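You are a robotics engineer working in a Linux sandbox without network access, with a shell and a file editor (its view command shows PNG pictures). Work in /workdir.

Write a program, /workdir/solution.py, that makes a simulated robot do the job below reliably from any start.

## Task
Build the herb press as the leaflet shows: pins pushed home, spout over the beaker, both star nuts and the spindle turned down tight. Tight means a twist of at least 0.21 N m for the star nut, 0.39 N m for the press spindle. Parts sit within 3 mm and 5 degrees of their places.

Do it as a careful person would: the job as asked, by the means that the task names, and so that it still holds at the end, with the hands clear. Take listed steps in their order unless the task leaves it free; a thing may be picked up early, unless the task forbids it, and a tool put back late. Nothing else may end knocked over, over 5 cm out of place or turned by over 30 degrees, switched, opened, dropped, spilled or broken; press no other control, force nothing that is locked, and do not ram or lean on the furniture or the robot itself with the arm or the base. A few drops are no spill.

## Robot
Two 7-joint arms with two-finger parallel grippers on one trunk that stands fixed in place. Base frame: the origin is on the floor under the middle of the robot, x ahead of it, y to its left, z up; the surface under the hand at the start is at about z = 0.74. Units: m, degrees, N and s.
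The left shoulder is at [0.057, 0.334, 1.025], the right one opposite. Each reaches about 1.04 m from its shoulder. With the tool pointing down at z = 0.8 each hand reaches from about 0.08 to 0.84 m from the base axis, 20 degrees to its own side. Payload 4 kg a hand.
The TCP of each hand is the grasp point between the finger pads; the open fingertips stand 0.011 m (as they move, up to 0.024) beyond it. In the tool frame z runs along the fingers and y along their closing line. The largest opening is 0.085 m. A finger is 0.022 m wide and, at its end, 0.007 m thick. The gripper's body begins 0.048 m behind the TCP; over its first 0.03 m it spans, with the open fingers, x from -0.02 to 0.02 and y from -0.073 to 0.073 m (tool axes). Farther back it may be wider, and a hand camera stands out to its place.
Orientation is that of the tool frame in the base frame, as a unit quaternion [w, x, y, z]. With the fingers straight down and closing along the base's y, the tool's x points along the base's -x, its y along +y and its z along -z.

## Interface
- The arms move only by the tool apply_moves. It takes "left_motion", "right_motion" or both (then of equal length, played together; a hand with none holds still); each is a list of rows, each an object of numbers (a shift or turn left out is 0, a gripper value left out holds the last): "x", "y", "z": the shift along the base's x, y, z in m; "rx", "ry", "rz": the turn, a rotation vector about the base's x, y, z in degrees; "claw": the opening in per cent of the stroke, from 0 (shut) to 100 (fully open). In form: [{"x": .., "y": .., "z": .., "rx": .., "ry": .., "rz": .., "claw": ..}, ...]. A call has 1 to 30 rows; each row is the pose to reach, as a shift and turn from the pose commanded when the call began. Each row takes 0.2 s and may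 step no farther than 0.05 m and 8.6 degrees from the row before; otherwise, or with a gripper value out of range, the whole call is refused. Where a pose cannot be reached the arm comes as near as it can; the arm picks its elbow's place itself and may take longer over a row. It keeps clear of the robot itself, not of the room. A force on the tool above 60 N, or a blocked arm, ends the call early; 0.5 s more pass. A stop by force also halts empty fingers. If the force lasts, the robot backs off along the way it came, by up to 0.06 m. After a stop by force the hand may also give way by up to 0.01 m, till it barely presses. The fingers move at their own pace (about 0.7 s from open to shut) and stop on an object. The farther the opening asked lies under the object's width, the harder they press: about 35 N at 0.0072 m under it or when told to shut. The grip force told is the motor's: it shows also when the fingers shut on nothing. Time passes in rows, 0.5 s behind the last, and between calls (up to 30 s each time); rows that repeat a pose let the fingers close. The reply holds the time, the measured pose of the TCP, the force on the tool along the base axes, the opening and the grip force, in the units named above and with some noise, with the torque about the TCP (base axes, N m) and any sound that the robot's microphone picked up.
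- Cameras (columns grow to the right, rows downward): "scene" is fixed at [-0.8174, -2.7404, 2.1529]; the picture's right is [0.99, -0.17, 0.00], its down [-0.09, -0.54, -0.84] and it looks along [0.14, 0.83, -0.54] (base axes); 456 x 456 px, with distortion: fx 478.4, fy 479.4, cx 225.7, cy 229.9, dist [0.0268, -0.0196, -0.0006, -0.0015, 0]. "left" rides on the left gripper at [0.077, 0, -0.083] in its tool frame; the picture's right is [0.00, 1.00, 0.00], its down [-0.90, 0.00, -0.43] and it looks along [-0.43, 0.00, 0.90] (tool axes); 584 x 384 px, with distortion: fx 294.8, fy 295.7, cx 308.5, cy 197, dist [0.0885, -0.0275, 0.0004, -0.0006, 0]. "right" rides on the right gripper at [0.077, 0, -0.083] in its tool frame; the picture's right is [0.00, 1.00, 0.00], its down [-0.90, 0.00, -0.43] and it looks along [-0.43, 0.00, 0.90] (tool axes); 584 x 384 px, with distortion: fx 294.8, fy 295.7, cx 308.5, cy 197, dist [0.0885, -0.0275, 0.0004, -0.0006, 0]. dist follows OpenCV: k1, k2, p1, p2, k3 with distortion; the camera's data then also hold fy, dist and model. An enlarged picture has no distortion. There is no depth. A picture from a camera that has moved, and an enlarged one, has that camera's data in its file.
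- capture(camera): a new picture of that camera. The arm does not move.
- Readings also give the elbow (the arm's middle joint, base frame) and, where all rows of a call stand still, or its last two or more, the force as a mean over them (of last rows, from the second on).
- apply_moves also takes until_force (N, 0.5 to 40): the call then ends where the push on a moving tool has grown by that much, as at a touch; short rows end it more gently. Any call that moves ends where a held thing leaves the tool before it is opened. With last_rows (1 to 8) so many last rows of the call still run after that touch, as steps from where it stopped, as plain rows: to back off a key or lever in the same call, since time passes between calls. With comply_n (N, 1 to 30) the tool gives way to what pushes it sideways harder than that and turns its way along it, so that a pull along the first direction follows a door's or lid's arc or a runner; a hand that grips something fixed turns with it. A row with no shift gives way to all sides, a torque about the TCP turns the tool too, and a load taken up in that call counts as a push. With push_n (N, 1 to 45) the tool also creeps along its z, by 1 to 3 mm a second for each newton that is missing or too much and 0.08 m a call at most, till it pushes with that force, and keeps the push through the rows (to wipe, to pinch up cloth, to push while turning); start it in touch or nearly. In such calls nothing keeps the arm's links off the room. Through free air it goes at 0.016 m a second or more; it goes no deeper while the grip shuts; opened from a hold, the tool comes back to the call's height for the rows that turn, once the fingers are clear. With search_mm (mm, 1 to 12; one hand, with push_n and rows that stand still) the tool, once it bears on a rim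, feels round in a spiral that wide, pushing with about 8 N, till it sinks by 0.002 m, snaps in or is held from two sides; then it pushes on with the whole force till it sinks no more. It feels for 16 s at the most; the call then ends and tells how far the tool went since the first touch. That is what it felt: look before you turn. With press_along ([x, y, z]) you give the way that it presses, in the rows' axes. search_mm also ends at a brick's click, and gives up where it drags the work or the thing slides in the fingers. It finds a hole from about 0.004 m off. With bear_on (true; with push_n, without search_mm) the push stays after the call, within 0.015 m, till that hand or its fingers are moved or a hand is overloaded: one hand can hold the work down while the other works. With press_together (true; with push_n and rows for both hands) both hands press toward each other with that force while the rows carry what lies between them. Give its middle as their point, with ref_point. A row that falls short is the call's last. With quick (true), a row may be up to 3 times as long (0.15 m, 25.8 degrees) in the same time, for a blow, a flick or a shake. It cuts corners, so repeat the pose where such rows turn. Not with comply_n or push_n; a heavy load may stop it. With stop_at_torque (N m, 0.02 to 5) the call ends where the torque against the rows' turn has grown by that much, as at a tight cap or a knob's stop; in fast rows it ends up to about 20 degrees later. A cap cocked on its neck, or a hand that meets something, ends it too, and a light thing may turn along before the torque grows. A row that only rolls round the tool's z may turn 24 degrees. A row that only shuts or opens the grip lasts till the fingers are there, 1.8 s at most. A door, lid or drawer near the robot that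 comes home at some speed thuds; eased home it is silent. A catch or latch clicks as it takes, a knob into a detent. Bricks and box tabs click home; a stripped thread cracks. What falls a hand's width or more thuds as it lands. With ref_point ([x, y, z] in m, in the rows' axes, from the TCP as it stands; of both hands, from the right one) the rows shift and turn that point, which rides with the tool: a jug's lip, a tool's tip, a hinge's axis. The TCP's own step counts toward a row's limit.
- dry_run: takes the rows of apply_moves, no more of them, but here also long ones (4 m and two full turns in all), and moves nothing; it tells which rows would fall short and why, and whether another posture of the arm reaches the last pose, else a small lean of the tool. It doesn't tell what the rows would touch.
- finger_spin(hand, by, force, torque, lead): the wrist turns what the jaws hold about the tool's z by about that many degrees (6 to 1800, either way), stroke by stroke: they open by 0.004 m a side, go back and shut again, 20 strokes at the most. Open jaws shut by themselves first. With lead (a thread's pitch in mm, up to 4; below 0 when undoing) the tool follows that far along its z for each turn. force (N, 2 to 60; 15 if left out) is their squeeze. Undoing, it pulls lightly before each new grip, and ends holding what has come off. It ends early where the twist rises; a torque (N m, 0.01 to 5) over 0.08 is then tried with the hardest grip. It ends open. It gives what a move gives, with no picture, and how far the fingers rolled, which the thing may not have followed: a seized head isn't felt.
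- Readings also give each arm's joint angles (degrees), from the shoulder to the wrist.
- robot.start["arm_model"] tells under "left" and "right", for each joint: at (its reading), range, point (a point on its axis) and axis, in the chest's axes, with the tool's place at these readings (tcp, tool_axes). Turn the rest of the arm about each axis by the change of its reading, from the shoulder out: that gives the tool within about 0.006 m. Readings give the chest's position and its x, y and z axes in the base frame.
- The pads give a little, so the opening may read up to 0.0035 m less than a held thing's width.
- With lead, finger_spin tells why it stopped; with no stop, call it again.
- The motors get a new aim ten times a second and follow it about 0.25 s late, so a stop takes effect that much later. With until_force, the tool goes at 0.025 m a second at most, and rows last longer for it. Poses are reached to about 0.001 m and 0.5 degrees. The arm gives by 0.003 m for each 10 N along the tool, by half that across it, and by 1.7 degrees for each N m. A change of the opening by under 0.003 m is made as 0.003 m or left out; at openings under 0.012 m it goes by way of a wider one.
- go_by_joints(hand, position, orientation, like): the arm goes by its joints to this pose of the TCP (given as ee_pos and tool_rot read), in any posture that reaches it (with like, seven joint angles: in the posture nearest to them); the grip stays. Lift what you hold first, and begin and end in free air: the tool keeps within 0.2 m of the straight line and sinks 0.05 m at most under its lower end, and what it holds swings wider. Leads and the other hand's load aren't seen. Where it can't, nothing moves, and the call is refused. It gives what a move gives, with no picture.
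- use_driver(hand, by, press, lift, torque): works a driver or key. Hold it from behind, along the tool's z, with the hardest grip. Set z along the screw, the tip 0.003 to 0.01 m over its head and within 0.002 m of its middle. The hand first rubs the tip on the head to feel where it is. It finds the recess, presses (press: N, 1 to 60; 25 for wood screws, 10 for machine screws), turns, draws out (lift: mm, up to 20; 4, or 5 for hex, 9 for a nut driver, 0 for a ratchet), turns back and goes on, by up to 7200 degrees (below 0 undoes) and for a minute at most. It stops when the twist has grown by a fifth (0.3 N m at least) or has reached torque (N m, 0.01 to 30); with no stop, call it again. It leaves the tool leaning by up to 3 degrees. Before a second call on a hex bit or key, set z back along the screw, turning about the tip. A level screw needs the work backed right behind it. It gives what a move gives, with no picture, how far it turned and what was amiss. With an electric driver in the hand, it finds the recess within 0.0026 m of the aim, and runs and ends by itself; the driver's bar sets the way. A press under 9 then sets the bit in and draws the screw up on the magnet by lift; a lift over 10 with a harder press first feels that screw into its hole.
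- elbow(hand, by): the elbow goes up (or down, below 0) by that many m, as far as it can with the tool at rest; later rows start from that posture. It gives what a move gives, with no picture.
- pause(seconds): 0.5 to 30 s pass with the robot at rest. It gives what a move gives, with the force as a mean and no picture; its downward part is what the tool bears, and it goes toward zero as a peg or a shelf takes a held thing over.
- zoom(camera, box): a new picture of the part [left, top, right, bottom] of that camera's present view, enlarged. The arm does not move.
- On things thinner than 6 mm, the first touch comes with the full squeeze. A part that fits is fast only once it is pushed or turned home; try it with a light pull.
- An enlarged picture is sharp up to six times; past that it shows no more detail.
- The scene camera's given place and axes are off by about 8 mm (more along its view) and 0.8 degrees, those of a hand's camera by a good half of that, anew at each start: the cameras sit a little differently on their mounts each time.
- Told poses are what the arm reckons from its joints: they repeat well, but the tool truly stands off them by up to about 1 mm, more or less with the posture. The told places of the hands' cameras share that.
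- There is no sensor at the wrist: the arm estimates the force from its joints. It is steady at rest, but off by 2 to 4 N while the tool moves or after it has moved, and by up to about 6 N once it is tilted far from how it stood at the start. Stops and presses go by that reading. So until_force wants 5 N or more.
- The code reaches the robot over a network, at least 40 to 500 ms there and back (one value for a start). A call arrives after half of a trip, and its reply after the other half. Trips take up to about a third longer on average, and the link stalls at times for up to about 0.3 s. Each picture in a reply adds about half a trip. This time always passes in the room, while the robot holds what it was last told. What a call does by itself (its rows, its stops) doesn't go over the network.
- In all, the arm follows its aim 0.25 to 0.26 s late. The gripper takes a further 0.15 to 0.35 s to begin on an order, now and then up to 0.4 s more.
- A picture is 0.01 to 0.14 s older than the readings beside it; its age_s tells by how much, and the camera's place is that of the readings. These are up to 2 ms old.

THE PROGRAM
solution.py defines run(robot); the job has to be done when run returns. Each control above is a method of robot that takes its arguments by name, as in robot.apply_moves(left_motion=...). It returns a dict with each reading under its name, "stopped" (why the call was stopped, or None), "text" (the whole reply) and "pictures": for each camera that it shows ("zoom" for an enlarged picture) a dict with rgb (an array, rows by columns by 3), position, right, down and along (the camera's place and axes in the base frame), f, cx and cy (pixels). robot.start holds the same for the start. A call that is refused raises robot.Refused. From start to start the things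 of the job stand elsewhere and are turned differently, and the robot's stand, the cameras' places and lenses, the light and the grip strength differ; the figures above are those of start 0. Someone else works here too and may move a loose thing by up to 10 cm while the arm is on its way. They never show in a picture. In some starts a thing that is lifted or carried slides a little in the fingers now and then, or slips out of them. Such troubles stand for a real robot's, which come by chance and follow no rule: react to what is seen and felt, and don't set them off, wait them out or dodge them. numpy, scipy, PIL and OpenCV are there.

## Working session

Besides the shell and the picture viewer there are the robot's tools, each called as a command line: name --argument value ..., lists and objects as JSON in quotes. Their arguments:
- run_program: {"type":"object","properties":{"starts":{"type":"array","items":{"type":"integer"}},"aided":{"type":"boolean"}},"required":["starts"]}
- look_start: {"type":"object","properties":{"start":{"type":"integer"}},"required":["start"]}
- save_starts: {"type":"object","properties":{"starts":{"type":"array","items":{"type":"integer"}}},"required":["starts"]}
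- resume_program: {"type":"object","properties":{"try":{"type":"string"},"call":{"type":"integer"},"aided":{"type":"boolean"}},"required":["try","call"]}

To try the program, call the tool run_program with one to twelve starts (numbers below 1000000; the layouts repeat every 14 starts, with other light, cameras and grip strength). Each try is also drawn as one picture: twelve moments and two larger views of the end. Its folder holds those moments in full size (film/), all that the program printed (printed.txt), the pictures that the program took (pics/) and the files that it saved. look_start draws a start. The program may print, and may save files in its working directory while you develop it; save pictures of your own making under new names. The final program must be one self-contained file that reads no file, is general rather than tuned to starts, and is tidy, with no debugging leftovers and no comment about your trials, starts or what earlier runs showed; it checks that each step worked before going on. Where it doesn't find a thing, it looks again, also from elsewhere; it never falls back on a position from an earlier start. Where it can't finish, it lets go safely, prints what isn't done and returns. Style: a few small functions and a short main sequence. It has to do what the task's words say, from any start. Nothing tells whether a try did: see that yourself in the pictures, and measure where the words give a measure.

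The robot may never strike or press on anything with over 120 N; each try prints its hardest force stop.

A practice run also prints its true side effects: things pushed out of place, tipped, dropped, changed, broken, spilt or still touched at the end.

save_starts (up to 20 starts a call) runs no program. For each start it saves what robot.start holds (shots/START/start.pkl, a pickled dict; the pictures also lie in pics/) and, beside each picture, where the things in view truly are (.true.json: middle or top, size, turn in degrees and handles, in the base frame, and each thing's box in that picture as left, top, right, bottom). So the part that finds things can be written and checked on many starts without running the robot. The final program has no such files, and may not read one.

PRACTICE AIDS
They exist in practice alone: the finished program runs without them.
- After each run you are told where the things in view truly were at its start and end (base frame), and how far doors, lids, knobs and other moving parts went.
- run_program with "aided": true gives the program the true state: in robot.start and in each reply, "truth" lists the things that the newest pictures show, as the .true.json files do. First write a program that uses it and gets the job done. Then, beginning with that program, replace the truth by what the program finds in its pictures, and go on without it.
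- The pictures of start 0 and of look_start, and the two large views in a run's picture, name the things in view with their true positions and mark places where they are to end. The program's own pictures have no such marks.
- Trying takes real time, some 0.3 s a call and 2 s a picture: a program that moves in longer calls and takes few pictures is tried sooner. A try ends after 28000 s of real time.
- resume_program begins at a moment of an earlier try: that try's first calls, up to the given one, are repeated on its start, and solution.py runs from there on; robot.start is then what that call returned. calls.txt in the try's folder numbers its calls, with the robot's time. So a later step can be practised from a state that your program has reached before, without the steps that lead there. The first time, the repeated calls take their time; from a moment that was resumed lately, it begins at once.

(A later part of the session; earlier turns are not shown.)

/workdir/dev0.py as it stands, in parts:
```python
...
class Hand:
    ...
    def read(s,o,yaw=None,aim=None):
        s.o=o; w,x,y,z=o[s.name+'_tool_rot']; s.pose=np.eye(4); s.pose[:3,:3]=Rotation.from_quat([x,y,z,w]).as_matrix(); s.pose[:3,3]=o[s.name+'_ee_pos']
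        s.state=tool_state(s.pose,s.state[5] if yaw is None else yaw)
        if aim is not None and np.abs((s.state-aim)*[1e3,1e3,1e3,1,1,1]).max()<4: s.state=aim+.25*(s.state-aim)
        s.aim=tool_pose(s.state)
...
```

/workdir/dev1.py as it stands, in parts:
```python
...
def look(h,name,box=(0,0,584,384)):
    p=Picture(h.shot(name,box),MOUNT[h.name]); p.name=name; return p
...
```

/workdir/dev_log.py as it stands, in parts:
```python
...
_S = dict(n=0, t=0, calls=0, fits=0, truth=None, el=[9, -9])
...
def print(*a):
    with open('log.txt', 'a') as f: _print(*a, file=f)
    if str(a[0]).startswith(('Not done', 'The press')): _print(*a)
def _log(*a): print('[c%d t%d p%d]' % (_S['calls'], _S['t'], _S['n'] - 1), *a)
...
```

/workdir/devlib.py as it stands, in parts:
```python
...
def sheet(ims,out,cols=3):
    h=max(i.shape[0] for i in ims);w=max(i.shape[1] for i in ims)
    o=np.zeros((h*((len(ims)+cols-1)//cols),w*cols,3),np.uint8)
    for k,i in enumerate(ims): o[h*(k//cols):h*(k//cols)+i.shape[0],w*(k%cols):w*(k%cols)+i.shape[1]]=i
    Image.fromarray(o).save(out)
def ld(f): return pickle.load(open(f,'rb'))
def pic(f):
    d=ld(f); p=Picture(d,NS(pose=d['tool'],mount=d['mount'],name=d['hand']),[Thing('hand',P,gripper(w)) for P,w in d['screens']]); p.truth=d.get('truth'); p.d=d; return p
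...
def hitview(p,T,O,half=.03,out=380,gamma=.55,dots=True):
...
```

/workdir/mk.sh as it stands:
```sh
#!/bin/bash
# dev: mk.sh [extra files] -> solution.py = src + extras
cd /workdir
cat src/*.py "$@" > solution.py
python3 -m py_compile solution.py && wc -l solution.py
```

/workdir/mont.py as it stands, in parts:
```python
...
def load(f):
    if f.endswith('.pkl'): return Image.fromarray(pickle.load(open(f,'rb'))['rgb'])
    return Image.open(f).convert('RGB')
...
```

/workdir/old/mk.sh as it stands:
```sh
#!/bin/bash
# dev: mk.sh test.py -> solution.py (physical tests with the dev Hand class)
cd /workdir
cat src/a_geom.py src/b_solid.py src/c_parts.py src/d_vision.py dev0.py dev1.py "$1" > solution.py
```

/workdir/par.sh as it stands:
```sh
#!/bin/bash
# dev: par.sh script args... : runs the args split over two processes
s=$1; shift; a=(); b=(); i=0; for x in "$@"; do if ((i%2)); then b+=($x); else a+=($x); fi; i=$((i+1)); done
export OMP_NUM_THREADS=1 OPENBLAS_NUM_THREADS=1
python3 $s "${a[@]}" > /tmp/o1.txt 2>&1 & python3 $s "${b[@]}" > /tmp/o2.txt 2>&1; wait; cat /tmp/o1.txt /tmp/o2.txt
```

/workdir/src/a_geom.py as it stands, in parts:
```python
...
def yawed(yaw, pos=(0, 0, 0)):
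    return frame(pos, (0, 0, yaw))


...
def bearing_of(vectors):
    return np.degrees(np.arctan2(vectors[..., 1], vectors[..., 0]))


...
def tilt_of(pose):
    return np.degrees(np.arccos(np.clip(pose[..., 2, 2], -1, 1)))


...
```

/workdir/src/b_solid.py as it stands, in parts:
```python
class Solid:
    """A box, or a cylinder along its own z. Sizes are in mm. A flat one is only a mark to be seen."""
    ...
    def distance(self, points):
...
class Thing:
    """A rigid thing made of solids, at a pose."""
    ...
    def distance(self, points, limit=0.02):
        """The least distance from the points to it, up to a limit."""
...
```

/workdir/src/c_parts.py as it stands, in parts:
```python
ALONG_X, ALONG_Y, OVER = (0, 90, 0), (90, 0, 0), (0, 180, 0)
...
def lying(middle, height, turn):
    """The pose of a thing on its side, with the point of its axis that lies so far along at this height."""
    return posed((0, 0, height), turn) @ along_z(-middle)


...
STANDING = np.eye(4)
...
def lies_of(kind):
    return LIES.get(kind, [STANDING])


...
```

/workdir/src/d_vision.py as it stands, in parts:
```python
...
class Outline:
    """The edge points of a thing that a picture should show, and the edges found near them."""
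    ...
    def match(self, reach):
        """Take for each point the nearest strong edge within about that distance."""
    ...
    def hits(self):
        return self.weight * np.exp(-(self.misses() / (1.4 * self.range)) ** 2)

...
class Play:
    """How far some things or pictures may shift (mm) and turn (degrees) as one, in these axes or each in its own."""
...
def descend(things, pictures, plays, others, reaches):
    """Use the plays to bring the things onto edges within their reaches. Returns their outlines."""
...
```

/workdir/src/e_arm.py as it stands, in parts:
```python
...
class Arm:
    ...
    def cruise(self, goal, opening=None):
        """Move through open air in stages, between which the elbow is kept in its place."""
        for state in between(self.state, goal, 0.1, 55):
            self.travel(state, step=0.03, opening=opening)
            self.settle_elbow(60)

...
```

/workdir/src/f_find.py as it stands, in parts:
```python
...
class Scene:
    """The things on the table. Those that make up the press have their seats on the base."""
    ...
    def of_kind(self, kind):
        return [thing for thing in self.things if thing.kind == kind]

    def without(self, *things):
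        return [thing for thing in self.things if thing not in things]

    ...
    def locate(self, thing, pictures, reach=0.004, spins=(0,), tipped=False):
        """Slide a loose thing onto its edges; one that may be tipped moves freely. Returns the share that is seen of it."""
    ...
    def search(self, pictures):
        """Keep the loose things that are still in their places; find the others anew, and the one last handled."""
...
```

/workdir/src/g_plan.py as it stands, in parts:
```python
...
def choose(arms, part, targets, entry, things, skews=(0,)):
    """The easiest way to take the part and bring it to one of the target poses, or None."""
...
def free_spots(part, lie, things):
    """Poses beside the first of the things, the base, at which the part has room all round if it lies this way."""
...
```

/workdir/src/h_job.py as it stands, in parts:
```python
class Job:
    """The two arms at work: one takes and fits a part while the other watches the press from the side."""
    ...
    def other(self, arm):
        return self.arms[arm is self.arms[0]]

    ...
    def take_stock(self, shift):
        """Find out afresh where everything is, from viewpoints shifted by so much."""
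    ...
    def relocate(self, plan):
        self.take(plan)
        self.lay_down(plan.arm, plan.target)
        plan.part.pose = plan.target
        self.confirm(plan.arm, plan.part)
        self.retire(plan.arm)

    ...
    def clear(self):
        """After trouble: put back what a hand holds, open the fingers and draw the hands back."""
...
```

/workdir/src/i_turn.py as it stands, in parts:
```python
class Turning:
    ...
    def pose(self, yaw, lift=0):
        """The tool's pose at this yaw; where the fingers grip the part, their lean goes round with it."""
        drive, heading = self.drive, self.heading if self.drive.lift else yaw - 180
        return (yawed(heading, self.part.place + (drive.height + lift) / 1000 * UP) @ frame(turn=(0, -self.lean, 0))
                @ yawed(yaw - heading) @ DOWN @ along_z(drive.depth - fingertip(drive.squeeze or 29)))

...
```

View /workdir/v/a.png

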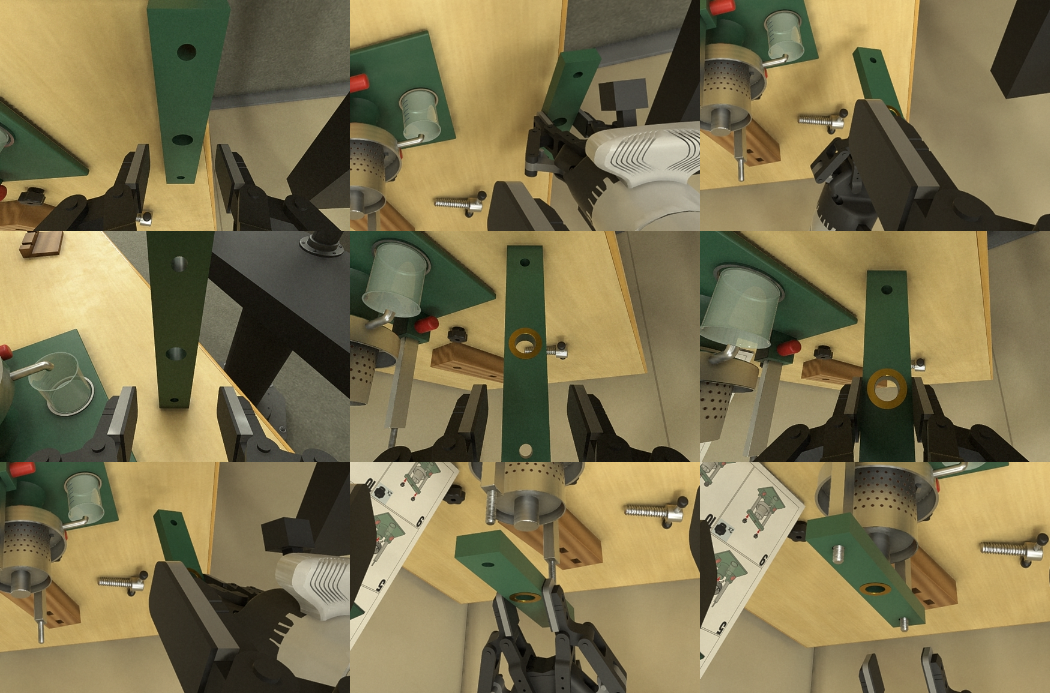

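```bash
cd /workdir && cp -r src old/src_ctx13b; grep -h "TRUE" runs/*/log.txt /dev/null -H | cut -c6-150 | grep -E "beaker|basket|plate|pan|crossbar"; echo; grep -H "SLIP" runs/*/log.txt | cut -c6-130
```

```text
039_start1/log.txt:[c656 t1059 p122] TRUE beaker [(428, -104, 765, 0)] MINE [(427, -103, 766, 0)]
039_start1/log.txt:[c768 t1239 p144] TRUE pan [(632, -105, 756, 0)] MINE [(631, -106, 757, 0)]
039_start1/log.txt:[c893 t1455 p170] TRUE basket [(677, -179, 775, 0)] MINE [(676, -179, 775, 0)]
039_start1/log.txt:[c1004 t1639 p194] TRUE plate [(630, -339, 756, 0)] MINE [(630, -338, 755, 0)]
039_start1/log.txt:[c1132 t1842 p218] TRUE crossbar [(463, 240, 754, 23)] MINE [(462, 239, 753, 22)]
039_start4/log.txt:[c947 t1543 p171] TRUE beaker [(317, -334, 765, 0)] MINE [(316, -333, 766, 0)]
039_start4/log.txt:[c1079 t1754 p199] TRUE pan [(469, 49, 819, 6)] MINE []
039_start4/log.txt:[c1117 t1836 p207] TRUE pan [(469, 49, 819, 6)] MINE []
039_start4/log.txt:[c1153 t1912 p215] TRUE pan [(469, 49, 819, 6)] MINE []
039_start4/log.txt:[c1193 t1999 p223] TRUE pan [(469, 49, 819, 6)] MINE []
039_start4/log.txt:[c1231 t2080 p231] TRUE pan [(469, 49, 819, 6)] MINE []
039_start4/log.txt:[c1271 t2165 p239] TRUE pan [(469, 49, 819, 6)] MINE []
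039_start9/log.txt:[c677 t1093 p124] TRUE beaker [(718, -111, 762, 90)] MINE [(456, 1, 776, 0)]
039_start9/log.txt:[c739 t1216 p133] TRUE beaker [(718, -111, 762, 90)] MINE [(456, 1, 776, 0)]
039_start9/log.txt:[c791 t1324 p142] TRUE beaker [(718, -111, 762, 90)] MINE [(277, 343, 770, 10)]
039_start9/log.txt:[c848 t1437 p151] TRUE beaker [(718, -111, 762, 90)] MINE [(265, -67, 761, 90)]
039_start9/log.txt:[c905 t1557 p160] TRUE beaker [(718, -111, 762, 90)] MINE [(457, 0, 776, 0)]
039_start9/log.txt:[c965 t1677 p169] TRUE beaker [(718, -111, 762, 90)] MINE [(241, 125, 765, 90)]
040_start12/log.txt:[c640 t1097 p124] TRUE beaker [(423, -395, 765, 0)] MINE [(422, -396, 766, 0)]
040_start12/log.txt:[c749 t1286 p146] TRUE pan [(707, -191, 756, 0)] MINE [(706, -193, 757, 0)]
040_start12/log.txt:[c805 t1410 p156] TRUE pan [(686, -281, 756, 0)] MINE [(684, -283, 756, 0)]
040_start12/log.txt:[c922 t1628 p180] TRUE basket [(513, -468, 775, 0)] MINE [(511, -469, 775, 0)]
040_start12/log.txt:[c1037 t1823 p204] TRUE plate [(573, -280, 756, 0)] MINE [(571, -281, 755, 0)]
040_start12/log.txt:[c1100 t1935 p215] TRUE plate [(575, -278, 756, 0)] MINE [(573, -278, 755, 0)]
040_start12/log.txt:[c1229 t2147 p241] TRUE crossbar [] MINE [(392, 138, 748, 0)]
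040_start2/log.txt:[c653 t1211 p126] TRUE beaker [(814, -129, 765, 0)] MINE [(813, -128, 766, 0)]
040_start2/log.txt:[c758 t1413 p147] TRUE pan [(527, -123, 756, 0)] MINE [(527, -121, 757, 0)]
040_start2/log.txt:[c837 t1574 p160] TRUE pan [(511, -29, 761, 9)] MINE [(512, -28, 760, 9)]
040_start2/log.txt:[c962 t1813 p184] TRUE basket [(613, -154, 775, 0)] MINE [(612, -154, 775, 0)]
040_start2/log.txt:[c1093 t2060 p208] TRUE plate [(487, 102, 756, 0)] MINE [(485, 102, 755, 0)]
040_start2/log.txt:[c1204 t2262 p232] TRUE crossbar [(515, 200, 758, 6)] MINE [(514, 200, 759, 7)]
040_start2/log.txt:[c1294 t2465 p251] TRUE crossbar [(649, 100, 912, 0)] MINE [(648, 99, 912, 0)]
040_start2/log.txt:[c1333 t2553 p259] TRUE crossbar [(649, 100, 912, 0)] MINE [(648, 99, 912, 0)]
040_start2/log.txt:[c1371 t2640 p267] TRUE crossbar [(649, 100, 912, 0)] MINE [(648, 99, 912, 0)]
040_start2/log.txt:[c1407 t2722 p275] TRUE crossbar [(649, 100, 912, 0)] MINE [(648, 99, 912, 0)]
040_start2/log.txt:[c1447 t2812 p283] TRUE crossbar [(649, 100, 912, 0)] MINE [(648, 99, 912, 0)]
040_start2/log.txt:[c1485 t2897 p291] TRUE crossbar [(649, 100, 912, 0)] MINE [(648, 99, 912, 0)]
040_start5/log.txt:[c686 t1297 p132] TRUE beaker [(388, -153, 765, 0)] MINE [(387, -151, 766, 0)]
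040_start5/log.txt:[c798 t1514 p156] TRUE pan [(429, -106, 760, 11)] MINE [(430, -106, 761, 9)]
040_start5/log.txt:[c920 t1748 p182] TRUE basket [(672, -150, 786, 72)] MINE [(670, -148, 786, 72)]
040_start5/log.txt:[c1046 t1985 p208] TRUE plate [(416, -225, 756, 0)] MINE [(415, -225, 755, 0)]
040_start5/log.txt:[c1169 t2205 p232] TRUE crossbar [(523, 165, 748, 0)] MINE [(522, 166, 748, 0)]
040_start5/log.txt:[c1267 t2418 p253] TRUE crossbar [(599, -49, 912, 0)] MINE [(598, -47, 912, 0)]
040_start5/log.txt:[c1306 t2507 p261] TRUE crossbar [(599, -49, 912, 0)] MINE [(598, -48, 912, 0)]
040_start5/log.txt:[c1344 t2592 p269] TRUE crossbar [(599, -49, 912, 0)] MINE [(598, -48, 913, 0)]
040_start5/log.txt:[c1380 t2674 p277] TRUE crossbar [(599, -49, 912, 0)] MINE [(598, -48, 912, 0)]
040_start5/log.txt:[c1419 t2761 p285] TRUE crossbar [(599, -49, 912, 0)] MINE [(598, -47, 912, 0)]
040_start5/log.txt:[c1457 t2846 p293] TRUE crossbar [(599, -49, 912, 0)] MINE [(598, -47, 912, 0)]

034_start57/log.txt:[c490 t748 p112] SLIP crossbar at [405. 364. 773.] from [404. 364. 740.] w 0.0 t since lift 2
034_start62/log.txt:[c348 t572 p77] SLIP pan at [ 667. -300.  834.] from [ 667. -301.  740.] w 0.0 t since lift 9
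034_start62/log.txt:[c502 t853 p110] SLIP plate at [ 440. -112.  786.] from [ 441. -111.  740.] w 0.0 t since lift 3
038_start70/log.txt:[c753 t1229 p140] SLIP nut at [679.  19. 947.] from [774. 264. 740.] w 0.0 t since lift 11
038_start82/log.txt:[c386 t607 p86] SLIP basket at [ 517. -473.  839.] from [ 515. -472.  741.] w 72.0 t since lift 7
038_start82/log.txt:[c499 t781 p110] SLIP plate at [ 574. -281.  777.] from [ 573. -282.  740.] w 0.0 t since lift 2
039_start4/log.txt:[c221 t356 p35] SLIP upright at [545. 130. 808.] from [602. 381. 748.] w 0.0 t since lift 25
040_start12/log.txt:[c248 t410 p46] SLIP upright at [568. 139. 822.] from [629. 460. 748.] w 0.0 t since lift 12
040_start12/log.txt:[c1056 t1867 p207] SLIP plate at [ 573. -280.  785.] from [ 573. -280.  740.] w 0.0 t since lift 3
045_start111/log.txt:[c1073 t2070 p173] SLIP spindle at [500. 466. 788.] from [499. 467. 747.] w 0.0 t since lift 3
045_start116/log.txt:[c198 t347 p37] SLIP upright at [564. -30. 813.] from [603. 437. 748.] w 0.0 t since lift 20
045_start116/log.txt:[c600 t1073 p132] SLIP plate at [ 557. -383.  786.] from [ 556. -382.  740.] w 0.0 t since lift 3
053_start136/log.txt:[c170 t261 p26] SLIP upright at [697. 132. 819.] from [747. 340. 748.] w 0.0 t since lift 14
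053_start139/log.txt:[c1133 t2054 p165] SLIP spindle at [503. 475. 793.] from [503. 475. 747.] w 0.0 t since lift 3
053_start139/log.txt:[c1224 t2204 p180] SLIP spindle at [478. 494. 780.] from [477. 494. 747.] w 0.0 t since lift 2
054_start143/log.txt:[c168 t264 p22] SLIP spindle at [759.  13. 792.] from [759.  12. 747.] w 0.0 t since lift 3
054_start144/log.txt:[c490 t779 p103] SLIP plate at [ 556. -383.  836.] from [ 556. -383.  740.] w 0.0 t since lift 9
054_start144/log.txt:[c758 t1199 p145] SLIP crossbar at [405. 390. 825.] from [376. 454. 740.] w 0.0 t since lift 10
055_start148/log.txt:[c557 t851 p112] SLIP crossbar at [401. 291. 776.] from [401. 292. 740.] w 0.0 t since lift 2
055_start148/log.txt:[c944 t1514 p159] SLIP nut at [444. 109. 833.] from [405. 146. 740.] w 0.0 t since lift 8
055_start149/log.txt:[c170 t248 p22] SLIP upright at [606. 319. 779.] from [605. 319. 748.] w 0.0 t since lift 2
055_start150/log.txt:[c656 t1075 p149] SLIP nut at [586. 151. 840.] from [560. 186. 740.] w 0.0 t since lift 9
055_start153/log.txt:[c541 t837 p114] SLIP crossbar at [830. 305. 785.] from [829. 306. 740.] w 0.0 t since lift 8
```

```bash
cd /workdir && sed -n 1,22p fall.py | cut -c1-200; cat > /tmp/d7.py <<'E'
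exec(open('/workdir/fall.py').read().rsplit("if __name__",1)[0])
E
```

```text
"""dev: benchmark of the search after a drop. fall.py [RUN[:pic]]..."""
exec(open('/workdir/devlib.py').read())
import os,ast
np.set_printoptions(precision=2)
def cases(run):
    out=[]; built=0; new=False
    for l in open(f'/workdir/runs/{run}/log.txt'):
        if 'SEATED' in l: built+=1
        if ' DROP ' in l or ' SLIP ' in l: new=True
        if (m:=re.search(r'p(\d+)\] TRUE (\w+) (\[.*\]) MINE',l)) and new: out.append((run,int(m[1]),m[2],ast.literal_eval(m[3]),built)); new=False
    return out
def load(run,last,kind,built):
    P=[pic(f'/workdir/runs/{run}/p{n:03d}.pkl') for n in range(last-7,last+1)]
    for n in range(last-8,0,-1):
        if os.path.exists(f:=f'/workdir/runs/{run}/t{n:03d}.pkl'): d=ld(f); L=[(d['kind'],d['after'])]+d['others']; break
        if os.path.exists(f:=f'/workdir/runs/{run}/f{n:03d}.pkl'): d=ld(f); L=d['after'][::-1]+d['others']; break
    S=Scene(); T=[Thing(k,p) for k,p in L]; S.base.pose=[t for t in T if t.kind=='base'][0].pose; S.handled=T[0]; S.things+=[t for t in T if t.kind!='base']
    for st in STEPS[:built]:
        t=min((t for t in S.of_kind(st.kind) if t is not S.handled),key=lambda t:np.linalg.norm(t.place-S.seat(st)[:3,3])); S.built.append(t); S.seats[t]=inverse(S.base.pose)@t.pose
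    S.fit_press(P,[],reach=.01); S.first_pictures=[pic(f'/workdir/runs/{run}/p{n:03d}.pkl') for n in range(8)]
    for a,b in zip(S.first_pictures,P): a.pose=a.tool@b.d['mount']
    d=ld(sorted(glob.glob(f'/workdir/runs/{run}/f*.pkl'))[0]); S.first_things=[Thing(k,p) for k,p in d['before']+d['others']]; return S,P
```

```bash
cd /workdir && cat >> /tmp/d7.py <<'E'
ims=[]
for run,last,kind,built,h in (('040_start5',182,'basket',6,70),('039_start9',124,'beaker',4,54),('040_start2',184,'basket',6,70),('040_start2',126,'beaker',4,54)):
    S,P=load(run,last,kind,built); S.search(P); t=S.of_kind(kind)[0]; pose=t.pose; out=[]
    for flip in (STANDING,lying(h,0,OVER)):
        t.pose=pose@flip; s=S.locate(t,P,tipped=True); out.append((round(float(s),3),(t.centre*1000).round(),round(tilt_of(t.pose)),round(bearing_of(t.pose[:3,2]))))
    print(run,kind,out,flush=True); t.pose=pose
    if len(ims)<8:
        Q=sorted(P,key=lambda p:-len(Outline(t,p,S.without(t)).points))[:4]; ims+=[hitview(p,t,S.without(t),.06,280,.8) for p in Q]
sheet(ims,'v/a.png',4)
E
timeout 560 python3 /tmp/d7.py
```

```text
040_start5 basket [(0.888, array([ 671., -149.,  787.]), 72, -175), (0.882, array([ 671., -149.,  786.]), 107, 5)]
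039_start9 beaker [(0.775, array([ 718., -110.,  763.]), 89, -87), (0.779, array([ 718., -110.,  764.]), 89, 93)]
040_start2 basket [(0.809, array([ 613., -155.,  775.]), 1, -86), (0.759, array([ 613., -155.,  774.]), 179, 111)]
040_start2 beaker [(0.766, array([ 813., -129.,  767.]), 0, -131), (0.755, array([ 813., -129.,  768.]), 178, -101)]
```

View /workdir/v/a.png

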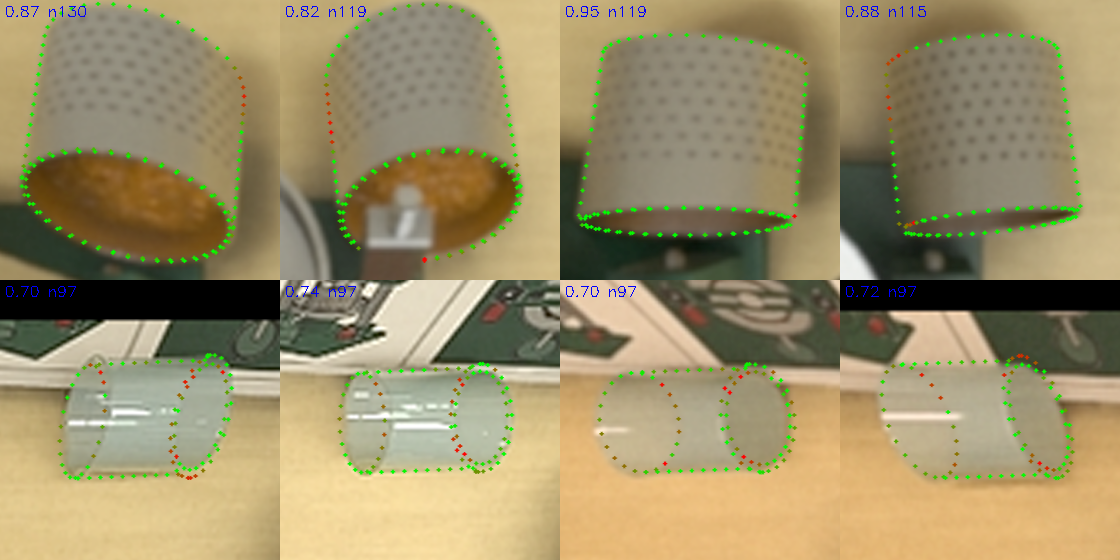

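```bash
cd /workdir && cat > t/side.py <<'E'

# ---- dev: lay beaker and basket on their sides, then take enlarged views from the survey places
def _run(robot):
    job = Job(robot); S = job.scene; job.take_stock(0); parts = []
    for kind in ('beaker', 'basket'):
        part = S.of_kind(kind)[0]; spots = free_spots(part, lies_of(kind)[1], S.things)
        plan = choose(job.arms, part, [s @ yawed(a) for s in spots[::7] for a in range(0, 360, 60)], 0, S.things)
        try: job.relocate(plan)
        except Failed as e: _log('x', e); job.clear()
        parts.append(part)
    job.take_stock(0); parts = S.of_kind('beaker') + S.of_kind('basket')
    _pickle.dump(([(t.kind, t.pose) for t in S.things], _S['n']), open('side.pkl', 'wb'))
    for arm in job.arms:
        for x, y in ((0.38, 0.22), (0.47, 0.07), (0.68, 0.1), (0.68, 0.42), (0.38, 0.48), (0.47, 0.36)):
            arm.cruise(np.array([x, arm.side * y, 1.1, 0, -25, 180 * arm.side]))
            for part in parts: arm.look(part.centre, 0.12, [job.other(arm).hand])
E
./mk.sh dev_log.py t/side.py
```

```text
1576 solution.py
```

run_program --starts '[1,6]' --aided true

```text
start 1: the program ran to its end; ended at 584 s after 417 calls; force stops 0; side effects: none; picture: runs/059_start1/film.png
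truly, at the start (base frame, m): steel upright middle [0.688, 0.497, 0.838], turned -85.0 degrees; locking pin middle [0.42, -0.259, 0.757], turned -83.0 degrees; locking pin middle [0.427, -0.315, 0.757], turned -83.0 degrees; small beaker middle [0.43, -0.119, 0.765], turned 168.0 degrees; juice pan middle [0.617, -0.112, 0.756], turned 180.0 degrees; perforated basket middle [0.754, -0.27, 0.775], turned -20.0 degrees; pressure plate middle [0.63, -0.339, 0.756], turned -98.0 degrees; press crossbar middle [0.405, 0.361, 0.748], turned -89.0 degrees; star nut middle [0.63, 0.253, 0.75], turned -46.0 degrees; star nut middle [0.416, 0.147, 0.75], turned 163.0 degrees; press spindle middle [0.533, 0.49, 0.751], turned 56.0 degrees; herb press base middle [0.566, 0.1, 0.774], turned -90.0 degrees; pin cradle middle [0.418, -0.289, 0.749], turned -83.0 degrees; drilled rest middle [0.696, 0.413, 0.76], turned -85.0 degrees
truly, at the end (base frame, m): steel upright middle [0.688, 0.497, 0.838], turned -85.0 degrees; locking pin middle [0.42, -0.259, 0.757], turned -83.0 degrees; steel upright middle [0.693, 0.443, 0.838], turned -85.0 degrees; locking pin middle [0.427, -0.315, 0.757], turned -83.0 degrees; small beaker middle [0.555, -0.259, 0.762], turned 0.0 degrees; juice pan middle [0.617, -0.112, 0.756], turned 180.0 degrees; perforated basket middle [0.456, -0.082, 0.778], turned -150.0 degrees; pressure plate middle [0.63, -0.339, 0.756], turned -98.0 degrees; press crossbar middle [0.405, 0.361, 0.748], turned -89.0 degrees; star nut middle [0.63, 0.253, 0.75], turned -46.0 degrees; star nut middle [0.416, 0.147, 0.75], turned 163.0 degrees; press spindle middle [0.533, 0.49, 0.751], turned 56.0 degrees; pin cradle middle [0.418, -0.289, 0.749], turned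 -83.0 degrees; drilled rest middle [0.696, 0.413, 0.76], turned -85.0 degrees; herb press base middle [0.566, 0.1, 0.774], turned -90.0 degrees

start 6: the program ran to its end; ended at 775 s after 419 calls; force stops 0; side effects: none; picture: runs/059_start6/film.png
truly, at the start (base frame, m): steel upright middle [0.649, 0.308, 0.838], turned -83.0 degrees; locking pin middle [0.473, -0.368, 0.757], turned -83.0 degrees; steel upright middle [0.656, 0.254, 0.838], turned -83.0 degrees; locking pin middle [0.48, -0.424, 0.757], turned -83.0 degrees; small beaker middle [0.478, -0.209, 0.765], turned 112.0 degrees; juice pan middle [0.681, -0.294, 0.756], turned 124.0 degrees; perforated basket middle [0.702, -0.563, 0.775], turned -115.0 degrees; pressure plate middle [0.44, -0.112, 0.756], turned -146.0 degrees; press crossbar middle [0.442, 0.083, 0.748], turned 106.0 degrees; star nut middle [0.564, 0.255, 0.75], turned 95.0 degrees; press spindle middle [0.456, 0.288, 0.751], turned 47.0 degrees; pin cradle middle [0.471, -0.397, 0.749], turned -83.0 degrees; herb press base middle [0.616, -0.05, 0.774], turned -90.0 degrees; drilled rest middle [0.66, 0.224, 0.76], turned -83.0 degrees
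truly, at the end (base frame, m): steel upright middle [0.649, 0.308, 0.838], turned -83.0 degrees; locking pin middle [0.473, -0.368, 0.757], turned -83.0 degrees; steel upright middle [0.656, 0.254, 0.838], turned -83.0 degrees; locking pin middle [0.48, -0.424, 0.757], turned -83.0 degrees; small beaker middle [0.503, 0.127, 0.761], turned 31.0 degrees; juice pan middle [0.681, -0.294, 0.756], turned 124.0 degrees; perforated basket middle [0.611, -0.47, 0.778], turned 30.0 degrees; pressure plate middle [0.44, -0.112, 0.756], turned -146.0 degrees; press crossbar middle [0.442, 0.083, 0.748], turned 106.0 degrees; star nut middle [0.564, 0.255, 0.75], turned 95.0 degrees; press spindle middle [0.456, 0.288, 0.751], turned 47.0 degrees; pin cradle middle [0.471, -0.397, 0.749], turned -83.0 degrees; drilled rest middle [0.66, 0.224, 0.76], turned -83.0 degrees
```

```bash
cd /workdir; grep -E "RELOC|found|FAILED|x " runs/059*/log.txt | cut -c1-130; cat > ends.py <<'E'
exec(open('/workdir/devlib.py').read())
np.set_printoptions(precision=2)
TELLS={"basket":(70,36.5),"beaker":(54,23.15)}
ims=[]
for run in ('059_start1','059_start6'):
    L,n0=ld(f'/workdir/runs/{run}/side.pkl'); S=Scene(); S.things=[Thing(k,p) for k,p in L]
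    for k,kind in enumerate(('beaker','basket')):
        t=S.of_kind(kind)[0]; pose=t.pose; h,r=TELLS[kind]
        held=[d for d in map(ld,sorted(glob.glob(f'/workdir/runs/{run}/t[0-9]*.pkl'))) if d['kind']==kind][-1]['after']; right=held[:3,2]@pose[:3,2]>0
        print(run,kind,(t.centre*1000).round(),round(tilt_of(pose)),'survey had it','right' if right else 'WRONG')
        if not right: pose=pose@lying(h,0,OVER)
        for i in range(12):
            p=pic(f'/workdir/runs/{run}/p{n0+2*i+k:03d}.pkl'); out=''
            for flip in (STANDING,lying(h,0,OVER)):
                t.pose=pose@flip
                if len(Outline(t,p,S.without(t)).points)<20: break
                s=S.locate(t,[p],tipped=True); o=Outline(t,p,S.without(t)); o.match(0); H=o.hits(); R=np.abs(np.hypot(*o.points.T[:2])*1000-r)<.3
                out+='  share %.2f n %3d sum %4.0f ring %.2f/%3d |'%(s,len(H),(H-.5).sum(),H[R].mean() if R.any() else 0,R.sum())
                if i==11: ims.append(hitview(p,t,S.without(t),.055,280,.8))
            if out: print('  ',i,out,flush=True)
sheet(ims,'v/a.png',4)
E
python3 ends.py
```

```text
runs/059_start1/log.txt:[c145 t191 p19] found 36s base(597,99) leaflet(864,56) rest(695,412) cradle(417,-289) pan(616,-128) basket
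runs/059_start1/log.txt:[c198 t305 p27] RELOCATED beaker [ 426.39 -117.18] -> [ 554.98 -232.88] cost 15.4
runs/059_start1/log.txt:[c245 t381 p35] RELOCATED basket [ 754.7  -270.18] -> [437.28 -51.58] cost 15.1
runs/059_start1/log.txt:[c325 t476 p47] found 13s base(597,99) leaflet(864,56) rest(695,412) cradle(417,-289) pan(616,-128) crossb
runs/059_start6/log.txt:[c148 t260 p19] found 40s base(648,-51) leaflet(846,40) rest(659,223) cradle(470,-398) pan(667,-304) baske
runs/059_start6/log.txt:[c202 t403 p27] RELOCATED beaker [ 477.87 -207.43] -> [489.96 148.9 ] cost 15.3
runs/059_start6/log.txt:[c246 t489 p35] RELOCATED basket [ 702.07 -564.41] -> [ 630.44 -502.16] cost 16.1
runs/059_start6/log.txt:[c327 t619 p47] found 13s base(648,-50) leaflet(846,39) rest(659,223) cradle(470,-398) pan(667,-304) cross
059_start1 beaker [ 554. -260.  762.] 90 survey had it right
   1   share 0.62 n 438 sum   55 ring 0.77/125 |  share 0.54 n 441 sum   19 ring 0.31/126 |
   2   share 0.65 n 210 sum   33 ring 0.83/ 51 |  share 0.57 n 238 sum   18 ring 0.29/ 76 |
   6   share 0.75 n 373 sum   85 ring 0.79/104 |  share 0.83 n 372 sum  110 ring 0.77/102 |
   7   share 0.64 n 430 sum   62 ring 0.66/123 |  share 0.57 n 439 sum   16 ring 0.28/125 |
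   8   share 0.79 n 140 sum   45 ring 0.00/  0 |  share 0.55 n 263 sum   16 ring 0.26/115 |
   9   share 0.63 n 290 sum   37 ring 0.88/119 |  share 0.84 n 174 sum   58 ring 0.00/  0 |
   10   share 0.57 n 428 sum   33 ring 0.69/122 |  share 0.47 n 438 sum  -13 ring 0.07/125 |
   11   share 0.70 n 385 sum   80 ring 0.71/103 |  share 0.54 n 412 sum   18 ring 0.10/122 |
059_start1 basket [456. -82. 778.] 90 survey had it WRONG
   0   share 0.86 n 416 sum  151 ring 0.00/  0 |  share 0.80 n 618 sum  194 ring 0.88/198 |
   1   share 0.94 n 343 sum  152 ring 0.00/  0 |  share 0.91 n 507 sum  211 ring 0.89/161 |
   2   share 0.90 n 111 sum   40 ring 0.00/  0 |  share 0.85 n 171 sum   54 ring 0.72/ 56 |
   5   share 0.80 n  43 sum   18 ring 0.00/  0 |  share 0.86 n  81 sum   34 ring 0.97/ 38 |
   6   share 0.88 n 539 sum  202 ring 0.96/162 |  share 0.86 n 375 sum  133 ring 0.00/  0 |
   7   share 0.92 n 335 sum  104 ring 0.99/ 73 |  share 0.91 n 332 sum   90 ring 0.97/ 68 |
   8   share 0.90 n 359 sum  151 ring 0.93/132 |  share 0.92 n 226 sum   97 ring 0.00/  0 |
   10   share 0.85 n 499 sum  176 ring 0.93/199 |  share 0.83 n 299 sum   99 ring 0.00/  0 |
   11   share 0.82 n 606 sum  191 ring 0.77/194 |  share 0.87 n 408 sum  151 ring 0.00/  0 |
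059_start6 beaker [502. 126. 762.] 90 survey had it right
   0   share 0.58 n 414 sum   22 ring 0.78/123 |  share 0.58 n 406 sum   23 ring 0.30/110 |
   1   share 0.72 n 361 sum   80 ring 0.74/ 99 |  share 0.68 n 364 sum   66 ring 0.74/102 |
   2   share 0.64 n 402 sum   55 ring 0.64/109 |  share 0.56 n 420 sum   23 ring 0.13/123 |
   3   share 0.55 n  37 sum    6 ring 0.93/ 25 |  share 0.88 n  24 sum    9 ring 0.00/  0 |
   4   share 0.60 n 421 sum   42 ring 0.68/112 |  share 0.54 n 441 sum   15 ring 0.07/126 |
   5   share 0.62 n 428 sum   52 ring 0.67/122 |  share 0.57 n 433 sum   28 ring 0.26/124 |
   6   share 0.58 n 431 sum   40 ring 0.50/123 |  share 0.50 n 444 sum    1 ring 0.08/127 |
   7   share 0.62 n 427 sum   53 ring 0.85/122 |  share 0.53 n 433 sum   13 ring 0.10/124 |
059_start6 basket [ 611. -471.  778.] 90 survey had it right
   6   share 0.84 n 566 sum  200 ring 0.96/197 |  share 0.80 n 365 sum  108 ring 0.00/  0 |
   7   share 0.90 n 244 sum  100 ring 0.98/108 |  share 0.88 n 137 sum   54 ring 0.00/  0 |
   8   share 0.88 n 461 sum  182 ring 0.95/197 |  share 0.92 n 273 sum  115 ring 0.00/  0 |
   9   share 0.94 n 339 sum  152 ring 0.96/ 74 |  share 0.93 n 338 sum  148 ring 0.93/ 74 |
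   10   share 0.89 n 496 sum  197 ring 0.97/159 |  share 0.87 n 337 sum  126 ring 0.00/  0 |
   11   share 0.82 n 566 sum  184 ring 0.92/176 |  share 0.80 n 390 sum  121 ring 0.00/  0 |
```

View /workdir/v/a.png

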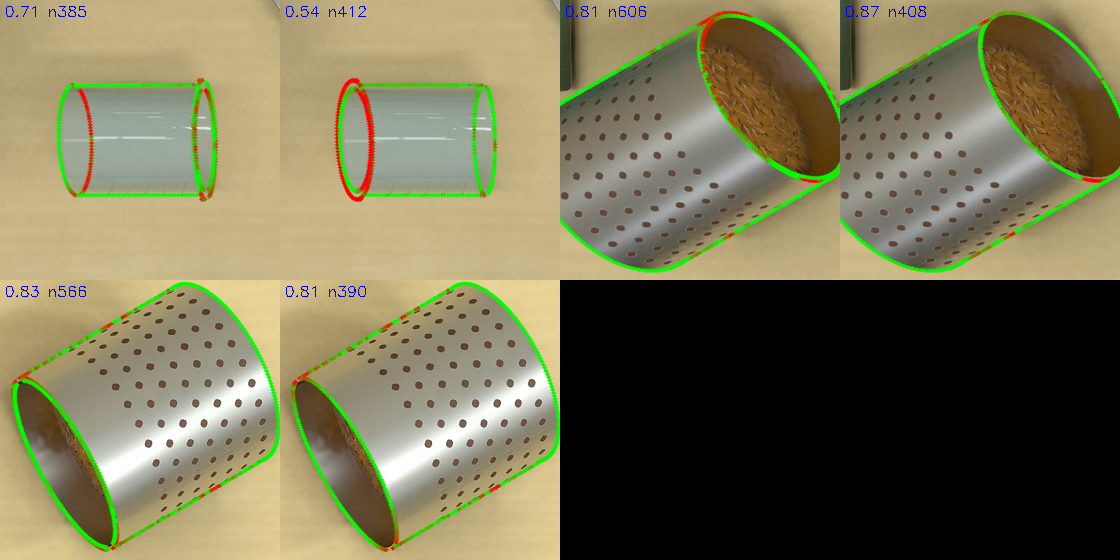

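```bash
cd /workdir && cat > ends2.py <<'E'
exec(open('/workdir/devlib.py').read())
np.set_printoptions(precision=2)
kind=sys.argv[1]; k=('beaker','basket').index(kind); h=(54,70)[k]
marks=[Solid((46.3,0),(0,0,z)) for z in (50.4,51,51.6,52.2)] if k==0 else [Solid((75.6,0),(0,0,z)) for z in np.arange(3,15.1,1)]
for run in ('059_start1','059_start6'):
    L,n0=ld(f'/workdir/runs/{run}/side.pkl'); S=Scene(); S.things=[Thing(k,p) for k,p in L]
    t=S.of_kind(kind)[0]; pose=t.pose
    held=[d for d in map(ld,sorted(glob.glob(f'/workdir/runs/{run}/t[0-9]*.pkl'))) if d['kind']==kind][-1]['after']
    if held[:3,2]@pose[:3,2]<0: pose=pose@lying(h,0,OVER)
    N=[len(Outline(t,pic(f'/workdir/runs/{run}/p{n0-12+i:03d}.pkl'),S.without(t)).points) for i in range(12)]
    for i in np.argsort(N)[::-1][:4]:
        p=pic(f'/workdir/runs/{run}/p{n0+2*i+k:03d}.pkl'); out=[]
        for flip in (STANDING,lying(h,0,OVER)):
            tw=Thing(kind,pose@flip,t.body+marks)
            for o in descend([tw],[p],[Play([tw],[1]*6)],S.without(t),[.003]): out.append(np.array([o.hits()[m.distance(o.points)<1e-5].mean() for m in marks]))
        print(run,i,*out,flush=True)
E
./par.sh ends2.py beaker basket
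```

```text
059_start1 10 [0.28 0.59 0.81 0.53] [0.26 0.26 0.34 0.18]
059_start1 1 [0.44 0.54 0.71 0.59] [0.34 0.33 0.43 0.46]
059_start1 7 [0.27 0.52 0.7  0.56] [0.22 0.42 0.46 0.26]
059_start1 11 [0.13 0.39 0.86 0.53] [0.21 0.31 0.38 0.16]
059_start6 4 [0.45 0.63 0.66 0.58] [0.38 0.36 0.41 0.47]
059_start6 5 [0.37 0.66 0.64 0.47] [0.23 0.27 0.45 0.37]
059_start6 6 [0.27 0.51 0.85 0.64] [0.31 0.26 0.11 0.08]
059_start6 7 [0.26 0.5  0.85 0.6 ] [0.29 0.31 0.14 0.11]
059_start1 0 [0.16 0.18 0.25 0.42 0.39 0.46 0.31 0.21 0.21 0.28 0.41 0.44 0.5 ] [0.23 0.23 0.21 0.21 0.22 0.22 0.22 0.22 0.22 0.22 0.22 0.22 0.21]
059_start1 1 [0.02 0.02 0.3  0.38 0.26 0.44 0.03 0.02 0.02 0.16 0.49 0.25 0.48] [0.16 0.2  0.19 0.18 0.18 0.17 0.17 0.14 0.12 0.09 0.05 0.04 0.04]
059_start1 11 [0.21 0.23 0.4  0.45 0.43 0.4  0.21 0.19 0.24 0.37 0.5  0.42 0.42] [0.7  0.51 0.14 0.13 0.17 0.17 0.2  0.21 0.21 0.21 0.21 0.21 0.21]
059_start1 6 [0.14 0.13 0.39 0.41 0.41 0.35 0.06 0.08 0.07 0.23 0.46 0.33 0.38] [0.01 0.01 0.   0.   0.01 0.01 0.   0.01 0.02 0.01 0.02 0.01 0.01]
059_start6 6 [0.18 0.22 0.47 0.43 0.45 0.41 0.2  0.18 0.22 0.39 0.49 0.42 0.45] [0.53 0.57 0.2  0.12 0.13 0.14 0.15 0.16 0.17 0.17 0.18 0.17 0.18]
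059_start6 11 [0.15 0.16 0.43 0.47 0.46 0.44 0.16 0.16 0.17 0.35 0.53 0.45 0.49] [0.01 0.01 0.01 0.01 0.01 0.04 0.03 0.02 0.04 0.05 0.04 0.07 0.08]
059_start6 10 [0.   0.02 0.33 0.34 0.36 0.34 0.04 0.02 0.03 0.27 0.43 0.35 0.39] [0. 0. 0. 0. 0. 0. 0. 0. 0. 0. 0. 0. 0.]
059_start6 8 [0.5  0.53 0.71 0.76 0.73 0.67 0.52 0.37 0.39 0.53 0.69 0.69 0.68] [0.17 0.16 0.14 0.15 0.14 0.15 0.15 0.16 0.16 0.15 0.16 0.17 0.17]
```

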